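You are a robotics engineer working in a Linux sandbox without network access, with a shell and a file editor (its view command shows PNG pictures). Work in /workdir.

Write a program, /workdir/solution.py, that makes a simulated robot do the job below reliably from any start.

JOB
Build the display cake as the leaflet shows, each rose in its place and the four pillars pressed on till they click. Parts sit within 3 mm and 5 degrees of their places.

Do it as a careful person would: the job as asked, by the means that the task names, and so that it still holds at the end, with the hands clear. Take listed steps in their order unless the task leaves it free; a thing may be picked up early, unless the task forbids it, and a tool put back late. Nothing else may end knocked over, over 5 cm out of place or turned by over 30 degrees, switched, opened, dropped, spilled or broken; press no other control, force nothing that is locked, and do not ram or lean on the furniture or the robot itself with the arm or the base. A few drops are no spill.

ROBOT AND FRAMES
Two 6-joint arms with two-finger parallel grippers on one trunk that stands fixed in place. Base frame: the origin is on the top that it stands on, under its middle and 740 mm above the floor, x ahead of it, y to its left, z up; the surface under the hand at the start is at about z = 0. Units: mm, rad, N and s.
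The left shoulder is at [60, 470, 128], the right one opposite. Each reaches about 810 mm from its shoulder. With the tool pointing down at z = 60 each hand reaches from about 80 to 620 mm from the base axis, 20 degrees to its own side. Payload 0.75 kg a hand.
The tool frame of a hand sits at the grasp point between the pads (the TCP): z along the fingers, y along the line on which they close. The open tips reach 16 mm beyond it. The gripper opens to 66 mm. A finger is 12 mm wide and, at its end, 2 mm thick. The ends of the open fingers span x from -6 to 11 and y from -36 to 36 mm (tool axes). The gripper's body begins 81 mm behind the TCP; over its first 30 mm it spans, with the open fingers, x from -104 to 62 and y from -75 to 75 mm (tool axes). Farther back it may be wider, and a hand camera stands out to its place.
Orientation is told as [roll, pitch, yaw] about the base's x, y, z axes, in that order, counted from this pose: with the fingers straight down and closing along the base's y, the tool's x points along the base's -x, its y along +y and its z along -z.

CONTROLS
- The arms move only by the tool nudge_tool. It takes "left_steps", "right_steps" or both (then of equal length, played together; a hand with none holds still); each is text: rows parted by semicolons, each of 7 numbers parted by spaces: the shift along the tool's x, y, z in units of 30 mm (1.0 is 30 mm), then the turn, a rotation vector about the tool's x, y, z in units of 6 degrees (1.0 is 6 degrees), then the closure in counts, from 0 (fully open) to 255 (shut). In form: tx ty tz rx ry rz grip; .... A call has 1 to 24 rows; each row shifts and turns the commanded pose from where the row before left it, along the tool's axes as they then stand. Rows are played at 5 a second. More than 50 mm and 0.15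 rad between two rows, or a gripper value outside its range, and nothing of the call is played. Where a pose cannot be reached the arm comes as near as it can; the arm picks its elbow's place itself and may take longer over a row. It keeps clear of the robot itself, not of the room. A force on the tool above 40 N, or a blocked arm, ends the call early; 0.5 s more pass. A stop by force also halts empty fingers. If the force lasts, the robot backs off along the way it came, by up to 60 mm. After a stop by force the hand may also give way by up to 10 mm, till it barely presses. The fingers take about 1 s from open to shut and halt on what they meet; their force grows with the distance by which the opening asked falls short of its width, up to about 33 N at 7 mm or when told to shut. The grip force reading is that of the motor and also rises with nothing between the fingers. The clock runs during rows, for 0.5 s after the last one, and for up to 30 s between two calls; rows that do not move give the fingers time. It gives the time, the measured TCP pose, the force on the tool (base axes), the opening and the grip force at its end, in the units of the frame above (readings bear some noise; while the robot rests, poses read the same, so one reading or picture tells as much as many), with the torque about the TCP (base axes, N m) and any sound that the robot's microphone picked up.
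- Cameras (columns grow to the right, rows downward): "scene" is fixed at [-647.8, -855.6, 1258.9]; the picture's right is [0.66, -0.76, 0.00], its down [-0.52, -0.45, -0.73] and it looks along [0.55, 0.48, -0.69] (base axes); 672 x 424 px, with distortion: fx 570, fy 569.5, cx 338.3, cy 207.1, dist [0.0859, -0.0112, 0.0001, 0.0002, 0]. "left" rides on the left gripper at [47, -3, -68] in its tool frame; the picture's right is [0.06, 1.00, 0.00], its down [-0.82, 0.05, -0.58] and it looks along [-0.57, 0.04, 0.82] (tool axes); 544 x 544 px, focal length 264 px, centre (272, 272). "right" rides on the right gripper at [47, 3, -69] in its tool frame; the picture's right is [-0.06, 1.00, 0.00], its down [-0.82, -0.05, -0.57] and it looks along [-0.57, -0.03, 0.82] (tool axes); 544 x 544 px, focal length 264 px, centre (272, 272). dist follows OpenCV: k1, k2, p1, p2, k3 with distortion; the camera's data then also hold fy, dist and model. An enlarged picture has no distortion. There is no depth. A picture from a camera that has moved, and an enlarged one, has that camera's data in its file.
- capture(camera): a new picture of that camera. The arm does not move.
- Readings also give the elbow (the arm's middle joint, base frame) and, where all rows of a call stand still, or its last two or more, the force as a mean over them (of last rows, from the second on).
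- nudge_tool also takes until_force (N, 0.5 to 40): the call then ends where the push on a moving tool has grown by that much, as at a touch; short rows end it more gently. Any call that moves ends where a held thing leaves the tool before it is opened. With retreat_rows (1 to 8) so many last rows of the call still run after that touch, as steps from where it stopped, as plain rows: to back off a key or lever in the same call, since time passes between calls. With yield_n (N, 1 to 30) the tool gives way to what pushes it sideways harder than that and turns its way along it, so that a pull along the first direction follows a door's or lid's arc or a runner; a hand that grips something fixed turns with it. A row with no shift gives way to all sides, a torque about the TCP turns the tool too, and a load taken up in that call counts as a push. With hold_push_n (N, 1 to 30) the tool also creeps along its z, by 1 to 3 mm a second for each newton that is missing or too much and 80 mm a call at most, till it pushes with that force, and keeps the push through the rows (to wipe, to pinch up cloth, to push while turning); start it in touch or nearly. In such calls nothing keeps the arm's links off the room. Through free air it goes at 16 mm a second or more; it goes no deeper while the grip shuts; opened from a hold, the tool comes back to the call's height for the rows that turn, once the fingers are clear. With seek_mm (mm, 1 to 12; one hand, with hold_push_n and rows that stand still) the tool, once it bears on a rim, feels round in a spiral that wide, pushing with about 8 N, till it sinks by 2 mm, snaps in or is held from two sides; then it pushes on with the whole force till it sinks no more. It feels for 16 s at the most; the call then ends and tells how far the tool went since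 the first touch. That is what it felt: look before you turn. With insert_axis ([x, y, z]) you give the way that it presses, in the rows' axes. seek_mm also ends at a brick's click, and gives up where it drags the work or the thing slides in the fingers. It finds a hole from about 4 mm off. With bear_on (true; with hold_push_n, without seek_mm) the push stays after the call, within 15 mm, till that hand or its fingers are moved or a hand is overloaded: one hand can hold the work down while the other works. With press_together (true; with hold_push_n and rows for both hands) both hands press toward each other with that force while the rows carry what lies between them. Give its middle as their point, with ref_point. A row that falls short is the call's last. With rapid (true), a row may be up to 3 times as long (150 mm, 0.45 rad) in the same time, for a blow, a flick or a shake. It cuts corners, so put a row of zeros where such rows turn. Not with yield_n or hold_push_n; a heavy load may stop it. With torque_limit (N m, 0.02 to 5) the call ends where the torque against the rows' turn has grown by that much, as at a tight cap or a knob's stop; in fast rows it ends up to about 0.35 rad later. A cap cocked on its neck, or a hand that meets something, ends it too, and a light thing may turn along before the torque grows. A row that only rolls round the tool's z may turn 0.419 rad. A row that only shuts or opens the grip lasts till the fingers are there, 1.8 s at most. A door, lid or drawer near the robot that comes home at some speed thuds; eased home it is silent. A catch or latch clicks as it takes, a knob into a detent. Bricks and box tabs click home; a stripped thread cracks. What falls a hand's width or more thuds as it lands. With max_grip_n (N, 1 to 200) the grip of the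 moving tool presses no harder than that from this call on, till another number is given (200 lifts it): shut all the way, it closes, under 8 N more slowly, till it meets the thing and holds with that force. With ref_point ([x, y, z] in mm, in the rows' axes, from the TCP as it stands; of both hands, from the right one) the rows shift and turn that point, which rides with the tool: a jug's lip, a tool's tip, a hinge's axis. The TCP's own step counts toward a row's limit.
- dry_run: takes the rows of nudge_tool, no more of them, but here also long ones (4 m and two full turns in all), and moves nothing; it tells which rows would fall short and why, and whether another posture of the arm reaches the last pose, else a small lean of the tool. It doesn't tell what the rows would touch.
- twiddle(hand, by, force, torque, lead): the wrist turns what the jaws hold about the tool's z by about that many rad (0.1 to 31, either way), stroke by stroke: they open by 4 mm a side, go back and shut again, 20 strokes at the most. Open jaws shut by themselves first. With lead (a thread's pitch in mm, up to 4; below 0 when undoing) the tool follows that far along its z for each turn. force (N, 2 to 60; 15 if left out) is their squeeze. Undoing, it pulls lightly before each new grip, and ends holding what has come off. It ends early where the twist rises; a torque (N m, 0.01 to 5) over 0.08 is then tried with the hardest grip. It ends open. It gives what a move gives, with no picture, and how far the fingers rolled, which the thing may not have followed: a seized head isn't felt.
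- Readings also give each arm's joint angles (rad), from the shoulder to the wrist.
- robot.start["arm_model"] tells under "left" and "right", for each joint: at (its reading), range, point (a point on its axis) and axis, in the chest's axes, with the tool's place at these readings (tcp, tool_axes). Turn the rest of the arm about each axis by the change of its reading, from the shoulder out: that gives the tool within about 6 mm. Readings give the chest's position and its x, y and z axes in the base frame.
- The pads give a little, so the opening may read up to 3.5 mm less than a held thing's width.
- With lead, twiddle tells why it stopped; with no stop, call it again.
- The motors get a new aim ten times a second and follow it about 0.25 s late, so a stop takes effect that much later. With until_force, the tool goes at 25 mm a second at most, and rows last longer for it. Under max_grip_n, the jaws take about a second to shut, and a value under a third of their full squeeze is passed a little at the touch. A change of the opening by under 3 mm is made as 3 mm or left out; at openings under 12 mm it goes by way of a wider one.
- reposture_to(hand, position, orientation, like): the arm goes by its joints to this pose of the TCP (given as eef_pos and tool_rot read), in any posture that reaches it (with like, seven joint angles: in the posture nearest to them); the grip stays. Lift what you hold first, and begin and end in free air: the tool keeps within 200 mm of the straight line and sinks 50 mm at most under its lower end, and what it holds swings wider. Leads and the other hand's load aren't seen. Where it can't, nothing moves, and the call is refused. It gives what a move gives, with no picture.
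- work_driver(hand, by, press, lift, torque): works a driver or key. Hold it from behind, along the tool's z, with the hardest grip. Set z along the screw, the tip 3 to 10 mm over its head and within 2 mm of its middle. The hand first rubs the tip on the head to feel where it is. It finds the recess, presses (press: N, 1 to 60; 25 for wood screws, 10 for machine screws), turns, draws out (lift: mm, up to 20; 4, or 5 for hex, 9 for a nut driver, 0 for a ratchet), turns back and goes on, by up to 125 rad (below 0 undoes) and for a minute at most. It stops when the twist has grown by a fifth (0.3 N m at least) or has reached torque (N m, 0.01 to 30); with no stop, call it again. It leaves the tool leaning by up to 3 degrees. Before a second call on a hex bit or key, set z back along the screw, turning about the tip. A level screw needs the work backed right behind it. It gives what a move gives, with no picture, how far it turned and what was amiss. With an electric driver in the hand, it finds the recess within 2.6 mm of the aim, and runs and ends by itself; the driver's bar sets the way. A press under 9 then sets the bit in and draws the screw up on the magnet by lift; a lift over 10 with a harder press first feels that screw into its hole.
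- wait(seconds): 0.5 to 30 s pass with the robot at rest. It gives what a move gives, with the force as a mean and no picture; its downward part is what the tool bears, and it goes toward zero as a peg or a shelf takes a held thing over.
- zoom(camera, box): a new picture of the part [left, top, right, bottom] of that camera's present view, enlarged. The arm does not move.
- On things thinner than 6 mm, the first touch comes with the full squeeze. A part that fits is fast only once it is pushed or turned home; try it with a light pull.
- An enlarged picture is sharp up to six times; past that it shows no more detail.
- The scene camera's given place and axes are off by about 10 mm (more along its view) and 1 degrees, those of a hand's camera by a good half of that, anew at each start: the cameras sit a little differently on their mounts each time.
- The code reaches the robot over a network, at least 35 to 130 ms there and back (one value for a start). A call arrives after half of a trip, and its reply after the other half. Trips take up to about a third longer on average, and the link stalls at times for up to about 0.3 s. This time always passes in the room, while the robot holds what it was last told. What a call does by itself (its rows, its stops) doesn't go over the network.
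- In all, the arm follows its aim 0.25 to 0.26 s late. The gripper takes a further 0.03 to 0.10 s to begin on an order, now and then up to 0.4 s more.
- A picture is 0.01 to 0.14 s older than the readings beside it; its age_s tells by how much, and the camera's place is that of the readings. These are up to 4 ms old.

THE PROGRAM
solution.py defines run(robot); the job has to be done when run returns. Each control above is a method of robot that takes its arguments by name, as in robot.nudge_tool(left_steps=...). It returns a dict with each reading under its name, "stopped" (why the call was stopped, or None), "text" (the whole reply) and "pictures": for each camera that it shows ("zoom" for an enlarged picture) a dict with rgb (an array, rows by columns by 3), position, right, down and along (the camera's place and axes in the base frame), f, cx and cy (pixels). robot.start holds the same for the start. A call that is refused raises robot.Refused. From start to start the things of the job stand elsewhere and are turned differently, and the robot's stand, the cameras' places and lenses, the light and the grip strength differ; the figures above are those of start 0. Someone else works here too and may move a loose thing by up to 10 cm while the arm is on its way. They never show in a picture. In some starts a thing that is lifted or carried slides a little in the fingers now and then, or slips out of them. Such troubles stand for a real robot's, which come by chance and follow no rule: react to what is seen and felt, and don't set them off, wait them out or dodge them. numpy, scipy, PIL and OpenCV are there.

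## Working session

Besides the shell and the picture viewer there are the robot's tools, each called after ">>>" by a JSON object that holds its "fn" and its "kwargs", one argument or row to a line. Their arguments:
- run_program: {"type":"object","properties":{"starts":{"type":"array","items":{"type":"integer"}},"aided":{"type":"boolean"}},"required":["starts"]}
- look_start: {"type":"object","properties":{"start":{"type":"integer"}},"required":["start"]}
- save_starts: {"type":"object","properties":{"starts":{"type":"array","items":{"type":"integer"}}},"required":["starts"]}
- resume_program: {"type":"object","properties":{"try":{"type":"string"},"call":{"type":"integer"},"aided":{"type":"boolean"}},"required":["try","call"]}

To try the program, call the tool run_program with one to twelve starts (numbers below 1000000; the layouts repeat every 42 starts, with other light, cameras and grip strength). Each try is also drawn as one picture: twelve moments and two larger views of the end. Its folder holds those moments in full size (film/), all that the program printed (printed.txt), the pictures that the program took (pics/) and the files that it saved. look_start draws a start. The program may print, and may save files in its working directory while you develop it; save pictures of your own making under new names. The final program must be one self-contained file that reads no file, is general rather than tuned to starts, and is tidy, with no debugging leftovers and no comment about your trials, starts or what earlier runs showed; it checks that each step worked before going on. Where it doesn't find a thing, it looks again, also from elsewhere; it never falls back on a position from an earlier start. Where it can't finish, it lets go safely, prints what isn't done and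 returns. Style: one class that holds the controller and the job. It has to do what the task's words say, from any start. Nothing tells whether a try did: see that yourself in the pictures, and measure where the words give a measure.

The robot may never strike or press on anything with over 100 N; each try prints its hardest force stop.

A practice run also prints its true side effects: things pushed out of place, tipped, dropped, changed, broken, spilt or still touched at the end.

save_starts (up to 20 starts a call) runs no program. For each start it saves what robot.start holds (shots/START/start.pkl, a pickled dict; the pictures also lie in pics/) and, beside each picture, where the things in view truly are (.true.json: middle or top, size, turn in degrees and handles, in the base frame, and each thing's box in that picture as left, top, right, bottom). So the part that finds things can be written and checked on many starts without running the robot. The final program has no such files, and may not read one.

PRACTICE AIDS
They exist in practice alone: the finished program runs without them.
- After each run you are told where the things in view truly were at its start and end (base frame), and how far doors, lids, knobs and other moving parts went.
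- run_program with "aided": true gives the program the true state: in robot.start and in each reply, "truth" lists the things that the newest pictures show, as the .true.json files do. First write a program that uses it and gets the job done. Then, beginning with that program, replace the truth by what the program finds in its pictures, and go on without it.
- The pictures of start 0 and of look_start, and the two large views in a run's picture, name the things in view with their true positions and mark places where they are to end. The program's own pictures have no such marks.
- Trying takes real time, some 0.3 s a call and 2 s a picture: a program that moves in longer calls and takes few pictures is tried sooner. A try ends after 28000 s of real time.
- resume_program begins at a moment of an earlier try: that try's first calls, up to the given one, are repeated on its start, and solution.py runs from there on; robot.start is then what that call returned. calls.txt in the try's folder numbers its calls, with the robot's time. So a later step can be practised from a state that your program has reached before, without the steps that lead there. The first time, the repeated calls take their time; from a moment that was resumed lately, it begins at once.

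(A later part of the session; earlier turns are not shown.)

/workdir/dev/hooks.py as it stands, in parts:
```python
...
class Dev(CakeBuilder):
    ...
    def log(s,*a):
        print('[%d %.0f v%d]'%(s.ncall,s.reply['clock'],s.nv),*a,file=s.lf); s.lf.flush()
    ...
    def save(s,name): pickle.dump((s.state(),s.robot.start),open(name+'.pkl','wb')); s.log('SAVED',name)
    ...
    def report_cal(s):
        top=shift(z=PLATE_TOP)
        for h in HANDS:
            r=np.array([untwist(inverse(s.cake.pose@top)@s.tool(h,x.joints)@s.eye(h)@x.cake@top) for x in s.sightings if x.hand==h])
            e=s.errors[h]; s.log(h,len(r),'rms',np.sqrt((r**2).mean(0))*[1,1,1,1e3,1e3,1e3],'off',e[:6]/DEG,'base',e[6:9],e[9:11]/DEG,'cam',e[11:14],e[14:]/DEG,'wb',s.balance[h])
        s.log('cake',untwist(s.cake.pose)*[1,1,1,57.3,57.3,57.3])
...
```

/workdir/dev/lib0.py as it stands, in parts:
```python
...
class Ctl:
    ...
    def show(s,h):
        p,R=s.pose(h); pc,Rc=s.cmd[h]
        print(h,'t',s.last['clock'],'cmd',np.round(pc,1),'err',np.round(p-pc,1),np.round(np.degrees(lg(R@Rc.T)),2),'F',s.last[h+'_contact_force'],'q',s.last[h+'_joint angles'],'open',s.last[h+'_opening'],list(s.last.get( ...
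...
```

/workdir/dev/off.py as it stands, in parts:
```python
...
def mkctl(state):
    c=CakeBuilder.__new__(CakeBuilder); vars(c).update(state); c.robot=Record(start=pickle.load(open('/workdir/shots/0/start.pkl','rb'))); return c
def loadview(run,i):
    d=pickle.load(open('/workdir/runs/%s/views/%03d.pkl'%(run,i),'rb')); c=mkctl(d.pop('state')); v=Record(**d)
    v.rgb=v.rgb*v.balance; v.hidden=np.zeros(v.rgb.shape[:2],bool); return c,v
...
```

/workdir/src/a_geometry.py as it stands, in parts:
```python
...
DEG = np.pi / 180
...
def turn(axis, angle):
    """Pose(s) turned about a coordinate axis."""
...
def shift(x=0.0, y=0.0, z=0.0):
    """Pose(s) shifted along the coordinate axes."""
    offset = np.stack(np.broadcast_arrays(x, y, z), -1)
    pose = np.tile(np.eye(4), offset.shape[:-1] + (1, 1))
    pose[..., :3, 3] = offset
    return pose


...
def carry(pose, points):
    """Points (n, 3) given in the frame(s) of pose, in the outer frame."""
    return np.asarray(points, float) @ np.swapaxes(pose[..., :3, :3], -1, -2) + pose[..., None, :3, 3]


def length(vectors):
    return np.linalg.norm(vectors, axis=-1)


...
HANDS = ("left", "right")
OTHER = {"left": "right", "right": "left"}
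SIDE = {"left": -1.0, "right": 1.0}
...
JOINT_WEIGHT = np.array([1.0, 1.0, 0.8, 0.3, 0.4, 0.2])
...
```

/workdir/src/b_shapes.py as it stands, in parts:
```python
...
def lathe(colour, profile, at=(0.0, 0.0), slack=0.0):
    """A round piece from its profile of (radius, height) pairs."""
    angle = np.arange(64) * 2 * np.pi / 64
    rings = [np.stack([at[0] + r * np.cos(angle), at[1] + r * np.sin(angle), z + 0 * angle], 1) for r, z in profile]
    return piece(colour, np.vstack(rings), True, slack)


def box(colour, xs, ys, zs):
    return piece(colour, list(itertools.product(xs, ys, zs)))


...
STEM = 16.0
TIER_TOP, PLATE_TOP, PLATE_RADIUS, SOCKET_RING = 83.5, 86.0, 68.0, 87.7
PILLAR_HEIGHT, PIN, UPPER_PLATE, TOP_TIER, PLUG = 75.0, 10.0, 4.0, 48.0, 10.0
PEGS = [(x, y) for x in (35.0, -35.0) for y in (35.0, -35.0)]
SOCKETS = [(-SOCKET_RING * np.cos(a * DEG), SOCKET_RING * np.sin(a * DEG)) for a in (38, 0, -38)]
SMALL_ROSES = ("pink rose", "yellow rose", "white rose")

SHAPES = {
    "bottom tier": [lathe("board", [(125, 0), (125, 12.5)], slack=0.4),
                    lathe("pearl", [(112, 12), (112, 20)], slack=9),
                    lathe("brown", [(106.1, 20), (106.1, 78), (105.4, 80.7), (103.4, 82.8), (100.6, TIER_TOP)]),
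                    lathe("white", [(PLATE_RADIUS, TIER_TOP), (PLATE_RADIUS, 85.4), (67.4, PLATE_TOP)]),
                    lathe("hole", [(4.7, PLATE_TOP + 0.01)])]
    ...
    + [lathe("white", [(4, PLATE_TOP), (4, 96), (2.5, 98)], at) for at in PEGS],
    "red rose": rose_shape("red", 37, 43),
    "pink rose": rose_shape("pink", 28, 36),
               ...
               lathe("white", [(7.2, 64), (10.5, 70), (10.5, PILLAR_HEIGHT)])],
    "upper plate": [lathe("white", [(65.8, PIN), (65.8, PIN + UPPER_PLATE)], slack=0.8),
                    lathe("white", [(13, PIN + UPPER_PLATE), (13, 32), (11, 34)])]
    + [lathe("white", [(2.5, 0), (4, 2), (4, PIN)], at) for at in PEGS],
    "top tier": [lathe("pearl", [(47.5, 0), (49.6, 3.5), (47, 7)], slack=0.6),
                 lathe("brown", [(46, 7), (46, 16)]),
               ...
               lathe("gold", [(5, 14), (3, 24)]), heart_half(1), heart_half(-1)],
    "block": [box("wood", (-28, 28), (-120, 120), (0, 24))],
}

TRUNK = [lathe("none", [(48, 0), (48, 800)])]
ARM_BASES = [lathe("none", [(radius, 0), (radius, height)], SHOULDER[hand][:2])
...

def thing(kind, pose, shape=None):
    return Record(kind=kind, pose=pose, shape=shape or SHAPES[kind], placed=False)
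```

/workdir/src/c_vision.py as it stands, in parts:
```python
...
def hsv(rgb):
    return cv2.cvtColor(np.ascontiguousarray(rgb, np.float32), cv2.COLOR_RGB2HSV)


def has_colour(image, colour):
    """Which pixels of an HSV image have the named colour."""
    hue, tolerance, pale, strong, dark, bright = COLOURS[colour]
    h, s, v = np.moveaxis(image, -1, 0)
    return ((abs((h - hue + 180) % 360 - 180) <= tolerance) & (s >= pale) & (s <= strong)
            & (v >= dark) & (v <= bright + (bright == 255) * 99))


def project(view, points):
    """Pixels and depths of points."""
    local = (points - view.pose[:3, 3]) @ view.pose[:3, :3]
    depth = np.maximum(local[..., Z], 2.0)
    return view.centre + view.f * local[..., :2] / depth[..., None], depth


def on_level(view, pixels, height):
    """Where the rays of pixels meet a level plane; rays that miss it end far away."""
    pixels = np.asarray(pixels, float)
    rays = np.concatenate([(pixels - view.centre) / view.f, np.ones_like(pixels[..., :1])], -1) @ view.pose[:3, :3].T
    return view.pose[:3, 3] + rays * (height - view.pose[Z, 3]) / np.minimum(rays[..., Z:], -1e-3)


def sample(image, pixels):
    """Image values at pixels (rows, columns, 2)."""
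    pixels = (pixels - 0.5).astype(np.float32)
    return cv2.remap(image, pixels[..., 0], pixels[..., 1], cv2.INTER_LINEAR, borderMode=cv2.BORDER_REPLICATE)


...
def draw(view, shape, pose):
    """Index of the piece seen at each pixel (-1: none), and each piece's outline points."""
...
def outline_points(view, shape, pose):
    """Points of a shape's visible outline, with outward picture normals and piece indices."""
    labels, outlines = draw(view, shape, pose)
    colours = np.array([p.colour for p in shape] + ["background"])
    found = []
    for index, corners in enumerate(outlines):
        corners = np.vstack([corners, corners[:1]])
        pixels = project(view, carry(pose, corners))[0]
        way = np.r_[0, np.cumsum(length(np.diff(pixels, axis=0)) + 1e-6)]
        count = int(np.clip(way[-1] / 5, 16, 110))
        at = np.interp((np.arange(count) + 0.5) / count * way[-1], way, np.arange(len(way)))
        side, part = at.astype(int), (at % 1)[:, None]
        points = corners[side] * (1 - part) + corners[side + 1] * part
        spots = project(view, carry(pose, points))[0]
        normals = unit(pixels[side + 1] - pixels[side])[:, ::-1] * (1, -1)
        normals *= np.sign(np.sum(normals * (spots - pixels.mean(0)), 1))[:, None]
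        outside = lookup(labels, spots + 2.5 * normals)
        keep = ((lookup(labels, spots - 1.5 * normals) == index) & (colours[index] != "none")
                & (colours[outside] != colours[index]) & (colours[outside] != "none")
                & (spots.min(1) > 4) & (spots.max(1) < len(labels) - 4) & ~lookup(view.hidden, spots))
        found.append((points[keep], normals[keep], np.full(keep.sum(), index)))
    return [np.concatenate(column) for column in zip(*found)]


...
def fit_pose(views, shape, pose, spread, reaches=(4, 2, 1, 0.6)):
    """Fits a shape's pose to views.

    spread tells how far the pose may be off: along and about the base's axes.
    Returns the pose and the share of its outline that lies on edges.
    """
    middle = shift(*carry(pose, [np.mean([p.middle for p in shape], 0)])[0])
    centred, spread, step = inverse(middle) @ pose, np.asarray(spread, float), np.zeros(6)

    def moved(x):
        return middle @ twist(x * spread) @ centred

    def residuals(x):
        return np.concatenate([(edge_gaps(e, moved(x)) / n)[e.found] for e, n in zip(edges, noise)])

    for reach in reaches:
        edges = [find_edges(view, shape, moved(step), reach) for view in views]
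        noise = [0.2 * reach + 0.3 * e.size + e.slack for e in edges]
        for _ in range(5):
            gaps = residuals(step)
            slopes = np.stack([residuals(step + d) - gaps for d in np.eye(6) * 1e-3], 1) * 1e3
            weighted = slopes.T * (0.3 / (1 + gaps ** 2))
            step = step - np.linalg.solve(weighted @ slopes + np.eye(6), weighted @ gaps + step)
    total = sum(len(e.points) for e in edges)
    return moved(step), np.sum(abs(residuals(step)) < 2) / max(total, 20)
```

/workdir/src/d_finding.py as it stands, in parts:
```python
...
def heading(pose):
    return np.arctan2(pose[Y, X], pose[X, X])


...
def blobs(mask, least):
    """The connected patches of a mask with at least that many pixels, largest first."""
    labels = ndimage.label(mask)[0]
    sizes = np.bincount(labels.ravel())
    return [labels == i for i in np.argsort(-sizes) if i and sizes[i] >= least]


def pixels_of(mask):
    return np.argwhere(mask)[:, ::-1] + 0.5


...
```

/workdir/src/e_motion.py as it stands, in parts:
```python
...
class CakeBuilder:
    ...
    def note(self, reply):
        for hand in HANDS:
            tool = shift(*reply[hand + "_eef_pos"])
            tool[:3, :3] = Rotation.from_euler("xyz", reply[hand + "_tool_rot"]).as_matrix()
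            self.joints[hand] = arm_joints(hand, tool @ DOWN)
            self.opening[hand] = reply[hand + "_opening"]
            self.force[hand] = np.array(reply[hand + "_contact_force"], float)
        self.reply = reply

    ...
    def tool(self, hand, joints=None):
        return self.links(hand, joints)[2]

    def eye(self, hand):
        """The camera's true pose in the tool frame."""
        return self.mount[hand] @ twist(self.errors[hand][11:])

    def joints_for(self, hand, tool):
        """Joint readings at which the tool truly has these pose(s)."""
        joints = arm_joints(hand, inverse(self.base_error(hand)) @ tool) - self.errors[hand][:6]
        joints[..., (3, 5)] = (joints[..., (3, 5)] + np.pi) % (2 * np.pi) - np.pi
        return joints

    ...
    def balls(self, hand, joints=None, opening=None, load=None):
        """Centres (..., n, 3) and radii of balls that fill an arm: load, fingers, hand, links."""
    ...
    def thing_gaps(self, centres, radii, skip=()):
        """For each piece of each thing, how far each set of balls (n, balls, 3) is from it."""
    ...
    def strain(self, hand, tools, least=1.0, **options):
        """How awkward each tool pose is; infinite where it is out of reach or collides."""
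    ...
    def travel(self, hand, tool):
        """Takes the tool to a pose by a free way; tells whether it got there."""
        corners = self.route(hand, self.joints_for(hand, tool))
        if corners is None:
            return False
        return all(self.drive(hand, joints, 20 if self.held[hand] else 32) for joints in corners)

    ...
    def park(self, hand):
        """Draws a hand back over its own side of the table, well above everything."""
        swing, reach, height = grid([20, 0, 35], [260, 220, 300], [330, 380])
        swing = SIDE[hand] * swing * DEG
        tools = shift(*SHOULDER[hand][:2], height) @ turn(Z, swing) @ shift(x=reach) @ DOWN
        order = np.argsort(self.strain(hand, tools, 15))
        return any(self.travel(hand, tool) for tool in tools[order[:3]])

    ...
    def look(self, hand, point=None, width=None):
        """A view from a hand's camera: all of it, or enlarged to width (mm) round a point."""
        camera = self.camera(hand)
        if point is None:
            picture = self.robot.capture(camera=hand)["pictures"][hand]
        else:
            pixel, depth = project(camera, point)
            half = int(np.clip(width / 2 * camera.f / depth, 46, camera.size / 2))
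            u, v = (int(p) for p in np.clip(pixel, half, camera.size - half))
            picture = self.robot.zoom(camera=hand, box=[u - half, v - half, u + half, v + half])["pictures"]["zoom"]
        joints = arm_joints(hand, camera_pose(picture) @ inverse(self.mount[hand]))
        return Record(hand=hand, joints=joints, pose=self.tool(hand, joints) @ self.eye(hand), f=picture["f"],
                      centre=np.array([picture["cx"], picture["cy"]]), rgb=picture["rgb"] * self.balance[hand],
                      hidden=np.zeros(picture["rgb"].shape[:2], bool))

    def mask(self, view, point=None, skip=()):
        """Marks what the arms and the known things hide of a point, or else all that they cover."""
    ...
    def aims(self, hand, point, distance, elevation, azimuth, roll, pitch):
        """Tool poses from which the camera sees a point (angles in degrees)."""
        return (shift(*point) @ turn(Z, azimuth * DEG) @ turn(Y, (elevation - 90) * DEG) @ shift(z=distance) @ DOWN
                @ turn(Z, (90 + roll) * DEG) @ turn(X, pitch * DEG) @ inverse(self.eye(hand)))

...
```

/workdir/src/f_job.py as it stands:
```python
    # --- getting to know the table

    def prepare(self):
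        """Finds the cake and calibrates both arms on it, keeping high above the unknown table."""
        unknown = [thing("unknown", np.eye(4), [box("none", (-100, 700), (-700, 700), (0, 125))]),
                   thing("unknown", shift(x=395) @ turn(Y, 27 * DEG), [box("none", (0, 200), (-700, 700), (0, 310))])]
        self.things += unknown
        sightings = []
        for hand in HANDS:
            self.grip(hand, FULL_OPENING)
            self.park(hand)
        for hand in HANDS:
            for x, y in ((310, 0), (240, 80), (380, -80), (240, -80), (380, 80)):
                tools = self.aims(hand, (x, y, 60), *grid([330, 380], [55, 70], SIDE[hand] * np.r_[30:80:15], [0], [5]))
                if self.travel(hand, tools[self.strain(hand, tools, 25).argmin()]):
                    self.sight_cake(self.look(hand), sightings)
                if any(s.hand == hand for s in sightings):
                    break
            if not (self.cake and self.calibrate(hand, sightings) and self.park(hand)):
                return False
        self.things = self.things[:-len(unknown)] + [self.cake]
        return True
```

```bash
cd /workdir/src; python - <<'E'
s=open('b_shapes.py').read()
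s=s.replace("= 83.5, 86.0, 68.0, 87.7","= 82.0, 86.0, 67.95, 87.0")
a=s.index('    "bottom tier": ['); b=s.index('    "red rose"')
s=s[:a]+'''    "bottom tier": [lathe("board", [(124.75, 11.1)], slack=0.4),
                    lathe("none", [(114, 12), (114, 23)]),
                    lathe("brown", [(105.05, 23), (105.05, 78.7), (104.6, 80.3), (103.5, 81.4), (101.9, 81.8)]),
                    lathe("white", [(PLATE_RADIUS, PLATE_TOP)]),
                    lathe("hole", [(4.45, PLATE_TOP + 0.01)])]
    + [lathe("white", [(7.6, TIER_TOP + 0.75)], at) for at in SOCKETS]
    + [lathe("white", [(4, PLATE_TOP), (4, 96), (2.5, 98)], at, slack=0.5) for at in PEGS],
'''+s[b:]
s=s.replace('''    "block": [box("wood", (-28, 28), (-120, 120), (0, 24))],
''','''    "block": [box("wood", (-28, 28), (-120, 120), (0, 24))],
    "leaflet": [box("white", (0, 1), (-210, 210), (4, 297)), box("none", (1, 60), (-205, 205), (40, 290))],
''')
s=s.replace('''TRUNK = [''','''LEAFLET_LEAN = 27 * DEG

# The loose things: how many there are, their main colour, the tilts (degrees)
# at which they can rest, and the turn about their axis after which they look alike.
LOOSE = {
    "block": Record(count=1, colour="wood", tilts=(0,), period=180),
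    "upper plate": Record(count=1, colour="white", tilts=(0,), period=0),
    "top tier": Record(count=1, colour="brown", tilts=(0,), period=0),
    "topper": Record(count=1, colour="gold", tilts=(0,), period=180),
    "pillar": Record(count=4, colour="white", tilts=(91, 0, 180), period=0),
    **{f"{colour} rose": Record(count=1, colour=colour, tilts=(0, 55, 90, 138, 180), period=0)
       for colour in ("red", "pink", "yellow", "white")},
}
TRUNK = [''')
s=s.replace('''def thing(kind''','''def corners(shape):
    return np.vstack([p.points for p in shape])


def middle_of(shape, pose):
    points = corners(shape)
    return carry(pose, [(points.min(0) + points.max(0)) / 2])[0]


def span_of(shape):
    return np.ptp(corners(shape), axis=0).max()


def resting(kind, tilts=None):
    """Poses in which a thing can rest on a level surface with its middle over the origin."""
    shape, poses = SHAPES[kind], []
    for tilt in tilts or LOOSE[kind].tilts:
        pose = turn(Y, tilt * DEG)
        pose = shift(-middle_of(shape, pose)[X], 0, -carry(pose, corners(shape))[:, Z].min()) @ pose
        poses += [turn(Z, a * DEG) @ pose for a in range(0, 360 if tilt % 180 else LOOSE[kind].period or 1, 20)]
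    return poses


def thing(kind''')
open('b_shapes.py','w').write(s)
s=open('c_vision.py').read()
s=s.replace("middle = shift(*carry(pose, [np.mean([p.middle for p in shape], 0)])[0])","middle = shift(*middle_of(shape, pose))")
open('c_vision.py','w').write(s)
E
cat >> d_finding.py <<'E'
def crop(view, point, width, size=96):
    """A small view of width (mm) round a point."""
    pixel, depth = project(view, point)
    scale = size * depth / (width * view.f)
    matrix = np.c_[np.eye(2) * scale, size / 2 - 0.5 - (pixel - 0.5) * scale]
    smooth = cv2.GaussianBlur(view.rgb, (0, 0), max(0.4 / scale, 0.5))
    hidden = cv2.warpAffine(view.hidden.astype(np.uint8), matrix, (size, size), flags=cv2.INTER_NEAREST, borderValue=1)
    return Record(pose=view.pose, f=view.f * scale, centre=(view.centre - pixel) * scale + size / 2,
                  rgb=cv2.warpAffine(smooth, matrix, (size, size)), hidden=hidden > 0)


def colour_match(view, kind, pose):
    """How well a thing's colours match a small view, for each shift of its image."""
    shape, tones = SHAPES[kind], hsv(view.rgb)
    labels = draw(view, shape, pose)[0]
    colours = np.array([p.colour for p in shape] + ["background"])[labels]
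    band = ndimage.binary_dilation(labels >= 0, iterations=4) & (labels < 0)
    own = has_colour(tones, LOOSE[kind].colour) & ~view.hidden
    pairs = [(-1.0 * own, 1.0 * band)]
    for colour in {p.colour for p in shape}:
        votes = np.where(has_colour(tones, colour), 1, -0.5 * has_colour(tones, "table"))
        pairs.append((np.where(view.hidden, 0.25, votes), 1.0 * (colours == colour)))
    return sum(cv2.filter2D(votes, -1, template, borderType=cv2.BORDER_CONSTANT)
               for votes, template in pairs) / max(np.sum(labels >= 0), 1)


def judge(views, kind, pose, spread):
    """Fits a guessed pose to views; the score (up to 1) joins outline and colours."""
    shape = SHAPES[kind]
    pose, quality = fit_pose(views, shape, pose, spread, (5, 3, 2, 1, 0.7))
    smalls = [crop(view, middle_of(shape, pose), 1.8 * span_of(shape)) for view in views]
    match = np.mean([colour_match(small, kind, pose)[48, 48] for small in smalls])
    return Record(kind=kind, pose=pose, score=0.6 * match + 0.4 * quality)


def guesses_near(view, kind, point, level):
    """The likeliest resting poses of a thing near a point, with their colour match."""
    shape = SHAPES[kind]
    small, found = crop(view, point, 2.4 * span_of(shape)), []
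    for rest in resting(kind):
        height = level + middle_of(shape, rest)[Z]
        match = colour_match(small, kind, shift(*on_level(small, (48, 48), height)[:2], level) @ rest)
        best = np.array(np.unravel_index(match.argmax(), match.shape))[::-1]
        found.append((match.max(), shift(*on_level(small, best, height)[:2], level) @ rest))
    return sorted(found, key=lambda guess: -guess[0])


def spot(view, kind, level, allowed):
    """The things of a kind that a view shows resting at a level, at points that are allowed."""
    span, found = span_of(SHAPES[kind]), []
    coloured = has_colour(hsv(cv2.GaussianBlur(view.rgb, (0, 0), 0.8)), LOOSE[kind].colour)
    coloured = ndimage.binary_opening(coloured & ~view.hidden, iterations=2)
    pixels = pixels_of(coloured)
    coloured[coloured] = allowed(on_level(view, pixels, level + 10))
    patches = blobs(coloured, 40)[:10]
    while patches:
        patch = patches.pop(0)
        point = on_level(view, pixels_of(patch).mean(0), level + 15)
        if not 0.05 < patch.sum() * (project(view, point)[1] / view.f / span) ** 2 < 5:
            continue
        fits = [judge([view], kind, pose, ON_SURFACE) for match, pose in guesses_near(view, kind, point, level)[:4]
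                if match > 0.35]
        best = max(fits, key=lambda fit: fit.score, default=None)
        if best and best.score > 0.5:
            found.append(best)
            covered = ndimage.binary_dilation(draw(view, SHAPES[kind], best.pose)[0] >= 0, iterations=3)
            patches += blobs(patch & ~covered, 40) if np.any(patch & covered) else []
    return found


ON_SURFACE = (10, 10, 1.0, 0.02, 0.02, 0.4)


def table_limits(views):
    """The least and the most x and y of the table top in these views."""
    points = []
    for view in views:
        top = ndimage.binary_opening(has_colour(hsv(view.rgb), "table") & ~view.hidden, iterations=3)
        points += [on_level(view, pixels_of(patch)[::7], 0) for patch in blobs(top, 4000)]
    cells = np.unique(np.vstack(points)[:, :2] // 10 * 10 + 5, axis=0)
    cells = cells[abs(cells).max(1) < 900]
    lines = [np.unique(column, return_counts=True) for column in cells.T]
    return np.array([(values[counts > 12].min(), values[counts > 12].max()) for values, counts in lines]).T


def spot_leaflet(views, low, high):
    """The leaflet's pose, from the line along which it stands on the table between two x."""
    feet = []
    for view in views:
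        tones = hsv(view.rgb)
        paper = ndimage.binary_opening(has_colour(tones, "white") & ~view.hidden, iterations=2)
        table = ndimage.binary_opening(has_colour(tones, "table"), iterations=2)
        feet.append(on_level(view, pixels_of(paper & ndimage.binary_dilation(table, iterations=8)), 0))
    feet = np.vstack(feet)
    feet, best = feet[(feet[:, X] > low) & (feet[:, X] < high)], (0, None)
    for angle in np.arange(-30, 31) * DEG:
        local = carry(turn(Z, -angle), feet)
        taken, xs, ys = np.histogram2d(local[:, X], local[:, Y], (np.arange(0, 900, 6), np.arange(-900, 900, 10)))
        support = ndimage.uniform_filter1d(1.0 * (taken > 0), 42, axis=1)
        i, j = np.unravel_index(support.argmax(), support.shape)
        if support[i, j] > best[0]:
            best = support[i, j], turn(Z, angle) @ shift(xs[i], ys[j]) @ turn(Y, LEAFLET_LEAN)
    if best[0] < 0.5:
        return None
    return fit_pose(views, SHAPES["leaflet"][:1], best[1], (15, 40, 0.5, 0.002, 0.002, 0.05), (30, 15, 8, 4, 3))[0]


def read_rose_order(view, leaflet):
    """The small roses from left to right, as the leaflet's view from above draws them."""
    across, up = np.meshgrid(np.arange(-5, -205, -0.25), np.arange(110, 6, -0.25))
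    page = sample(view.rgb, project(view, carry(leaflet, np.stack([0 * up, across, up], -1)))[0])
    ink = ndimage.binary_opening(~has_colour(hsv(page), "white"), iterations=2)
    for patch in blobs(ndimage.binary_opening(ndimage.binary_fill_holes(ink), iterations=6), 8000):
        middle, radius = cv2.minEnclosingCircle(pixels_of(patch).astype(np.float32))
        if patch.sum() < 0.85 * np.pi * radius ** 2:
            continue
        votes = []
        for x, y in SOCKETS:
            icon = middle + (np.array([-y, -x]) + np.stack(np.meshgrid(*[np.arange(-8, 9)] * 2), -1)) * radius / 125
            tones = hsv(sample(page, icon))
            votes.append({kind: has_colour(tones, LOOSE[kind].colour).mean() for kind in SMALL_ROSES})
        order = [max(vote, key=vote.get) for vote in votes]
        if len(set(order)) == 3:
            return order
    return None


E
python - <<'E'
s=open('f_job.py').read()
s=s.replace('''        unknown = [thing("unknown", np.eye(4), [box("none", (-100, 700), (-700, 700), (0, 125))]),
                   thing("unknown", shift(x=395) @ turn(Y, 27 * DEG), [box("none", (0, 200), (-700, 700), (0, 310))])]
        self.things += unknown
''','''        self.things += [thing("unknown", np.eye(4), [box("none", (-100, 700), (-700, 700), (0, 125))]),
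                        thing("unknown", shift(x=395) @ turn(Y, LEAFLET_LEAN),
                              [box("none", (0, 200), (-700, 700), (0, 310))])]
''').replace('''        self.things = self.things[:-len(unknown)] + [self.cake]
''','''        self.things.append(self.cake)
''')
s+='''    def known(self, *kinds):
        return [item for item in self.things if item.kind in kinds]

    def forget(self, items):
        self.things = [item for item in self.things if not any(item is other for other in items)]

    def on_table(self, points):
        return np.all((points[..., :2] > self.table[0] + 15) & (points[..., :2] < self.table[1] - 15), -1)

    def take_viewpoint(self, hand, point, distance, elevation, azimuth=(-180, 180), pitch=(0, 10), clear=20, skip=()):
        """Moves a hand to where its camera has a free sight, clear mm wide, of a point."""
        low, high = np.transpose([distance, elevation, azimuth, (-40, 40), pitch])
        drawn = self.random.uniform(low, high, (500, 5)).T
        tools = self.aims(hand, point, *drawn)
        costs = self.strain(hand, tools, 10) + 0.3 * length((self.joints_for(hand, tools) - self.joints[hand])
                                                            * JOINT_WEIGHT)
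        good = np.argsort(costs)[:min(np.isfinite(costs).sum(), 150)]
        if not len(good):
            return False
        costs = costs[good] + 3 * self.blocked(hand, tools[good], point, clear, skip)
        return any(self.travel(hand, tool) for tool in tools[good[np.argsort(costs)[:3]]])

    def blocked(self, hand, tools, point, clear, skip):
        """How far (0 to 1 and more) things and the other arm reach into the sight of a point."""
        eyes = (tools @ self.eye(hand))[:, :3, 3]
        share = np.linspace(0.08, 0.9, 20)
        line, radii = point + share[:, None] * (eyes - point)[:, None], clear * (1 - share)
        others, sizes = self.balls(OTHER[hand])
        arm = (cdist(line.reshape(-1, 3), others[sizes > 0]) - sizes[sizes > 0]).min(1).reshape(len(eyes), -1)
        gaps = self.thing_gaps(line, radii, [*skip, *self.known("unknown")]) + [(arm - radii).min(1)]
        return np.sum(np.maximum(-np.array(gaps), 0), 0) / clear

    def overview(self, hand, x, y):
        """A wide view of the table round a point, or None."""
        if self.take_viewpoint(hand, np.array([x, y, 20.0]), (310, 380), (60, 88), pitch=(8, 18), clear=80):
            self.rest(0.5)
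            return self.look(hand)
        return None

    def missing(self, kind):
        return LOOSE[kind].count - len(self.known(kind))

    def collect(self, views):
        """Adds to the known things all the missing ones that these views show."""
        for kind in LOOSE:
            found = []
            for view in views if self.missing(kind) else ():
                found += spot(self.mask(view, skip=self.known("unknown")), kind, 0, self.on_table)
            for fit in sorted(found, key=lambda fit: -fit.score):
                middle = middle_of(SHAPES[kind], fit.pose)
                if self.missing(kind) and all(length(middle - middle_of(item.shape, item.pose)) > 18
                                              for item in self.known(*LOOSE)):
                    self.things.append(thing(kind, fit.pose))

    def survey(self):
        """Finds the table's edges, the leaflet and the loose things."""
        views = []
        for hand in HANDS:
            for x, y in ((140, 140), (190, 340), (400, 400), (450, 190)):
                views.append(self.overview(hand, x, -SIDE[hand] * y))
            self.park(hand)
        views = [self.mask(view, skip=self.known("unknown")) for view in views if view]
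        self.table = table_limits(views)
        leaflet = spot_leaflet(views, self.cake.pose[X, 3], self.table[1, X] - 60)
        if leaflet is None:
            return False
        self.things.append(thing("leaflet", leaflet))
        self.collect(views)
        self.forget(self.known("unknown"))
        return True

    def read_leaflet(self):
        """The order of the small roses, or None."""
        leaflet = self.known("leaflet")[0]
        panel = carry(leaflet.pose, [(0, -105, 55)])[0]
        hand = "left" if panel[Y] > 0 else "right"
        facing = heading(leaflet.pose) / DEG + 180
        for _ in range(5):
            if self.take_viewpoint(hand, panel, (220, 330), (25, 55), (facing - 35, facing + 35), clear=50,
                                   skip=[leaflet]):
                order = read_rose_order(self.look(hand, panel, 200), leaflet.pose)
                if order:
                    return order
        return None

'''
open('f_job.py','w').write(s)
s=open('e_motion.py').read()
s=s.replace('''        return Record(hand=hand, joints=joints, pose=''','''        return Record(hand=hand, joints=joints, arms=[self.balls(h, joints if h == hand else None) for h in HANDS],
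                      pose=''').replace('''        for hand in HANDS:
            centres, radii = self.balls(hand)
            pixels, depths''','''        for centres, radii in view.arms:
            pixels, depths''')
open('e_motion.py','w').write(s)
E
cat >> /workdir/dev/hooks.py <<'E'
def report_things(c):
    T=c.robot.start.get('truth') or []
    for t in c.known(*LOOSE,'leaflet'):
        z=t.pose[:3,Z]; c.log('  ',t.kind,middle_of(t.shape,t.pose),'tilt %.0f az %.0f head %.0f'%(np.arccos(z[2])/DEG,np.arctan2(z[1],z[0])/DEG,heading(t.pose)/DEG))
E
cat > /workdir/dev/x2.py <<'E'
def experiment(c):
    c.log(c.prepare()); c.report_cal(); c.save('cal')
    c.log(c.survey(),c.table); report_things(c); c.save('survey')
    c.log(c.read_leaflet()); c.park('right'); shots=[]
    c.things.append(thing("unknown", np.eye(4), [box("none", (-100, 700), (-700, 700), (0, 45))]))
    for kind in ('upper plate','pillar','top tier','topper','red rose','pink rose','yellow rose','white rose'):
        for t in c.known(kind)[:2]:
            p=middle_of(t.shape,t.pose); h='left' if p[1]>-50 else 'right'
            if kind=='top tier': c.park('right')
            for el in ((12,25),(30,45),(60,80)):
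                if c.take_viewpoint(h,p,(130,200) if span_of(t.shape)<90 else (180,250),el,skip=[t]):
                    c.rest(.5); shots.append((kind,t.pose,c.look(h,p,span_of(t.shape)*1.5).id))
    pickle.dump(shots,open('shots.pkl','wb'))
E
/workdir/dev/mk.sh x2; cd /workdir/dev; cat > t9.py <<'E'
from off import *
for run in ('012_start0','012_start13'):
  c=mkctl(pickle.load(open('/workdir/runs/%s/cal.pkl'%run,'rb'))[0]); vs=[]
  for i in (0,11):
    _,v=loadview(run,i); v.arms=[_.balls(h) for h in HANDS]; v.pose=c.tool(v.hand,v.joints)@c.eye(v.hand); vs.append(c.mask(v))
  t=time.time(); c.table=table_limits(vs); print(c.table); L=spot_leaflet(vs,300,c.table[1,0]-60); print(L if L is None else L[:3,3])
  if L is not None: c.things.append(thing('leaflet',L)); print(read_rose_order(vs[1],L))
  c.collect(vs); print(time.time()-t,[(t.kind,middle_of(t.shape,t.pose).round()) for t in c.known(*LOOSE)])
c.travel=lambda h,t:print(t[:3,3]) or True
print(c.take_viewpoint('left',np.array([140,140,20.]),(310,380),(60,88)))
E
python t9.py
```

```text
[[ -55. -645.]
 [ 675.  635.]]
[ 467.54 -250.74   -0.  ]
None
7.787662982940674 [('block', array([274., 282.,  12.])), ('upper plate', array([ 378., -213.,   17.])), ('top tier', array([386., 214.,  24.])), ('topper', array([448., 407.,  31.])), ('pillar', array([ 245., -390.,   12.])), ('pillar', array([ 363., -335.,   11.])), ('pillar', array([120., -65.,  12.])), ('red rose', array([496., 222.,  18.])), ('yellow rose', array([395., 323.,  18.])), ('white rose', array([ 182., -319.,   12.]))]
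[[ -55. -705.]
 [ 725.  575.]]
[ 545.85 -298.31    0.01]
None
9.703574180603027 [('block', array([330., 228.,  12.])), ('upper plate', array([ 412., -481.,   17.])), ('top tier', array([572., 130.,  24.])), ('topper', array([531., 285.,  31.])), ('pillar', array([ 293., -305.,   11.])), ('pillar', array([ 237., -452.,   11.])), ('pillar', array([ 481., -348.,   11.])), ('pillar', array([ 127., -351.,   11.])), ('red rose', array([476., 266.,  18.])), ('pink rose', array([216., 140.,  18.])), ('yellow rose', array([146., 300.,  18.])), ('white rose', array([196., 251.,  12.]))]
[165.3  262.54 212.13]
True
```

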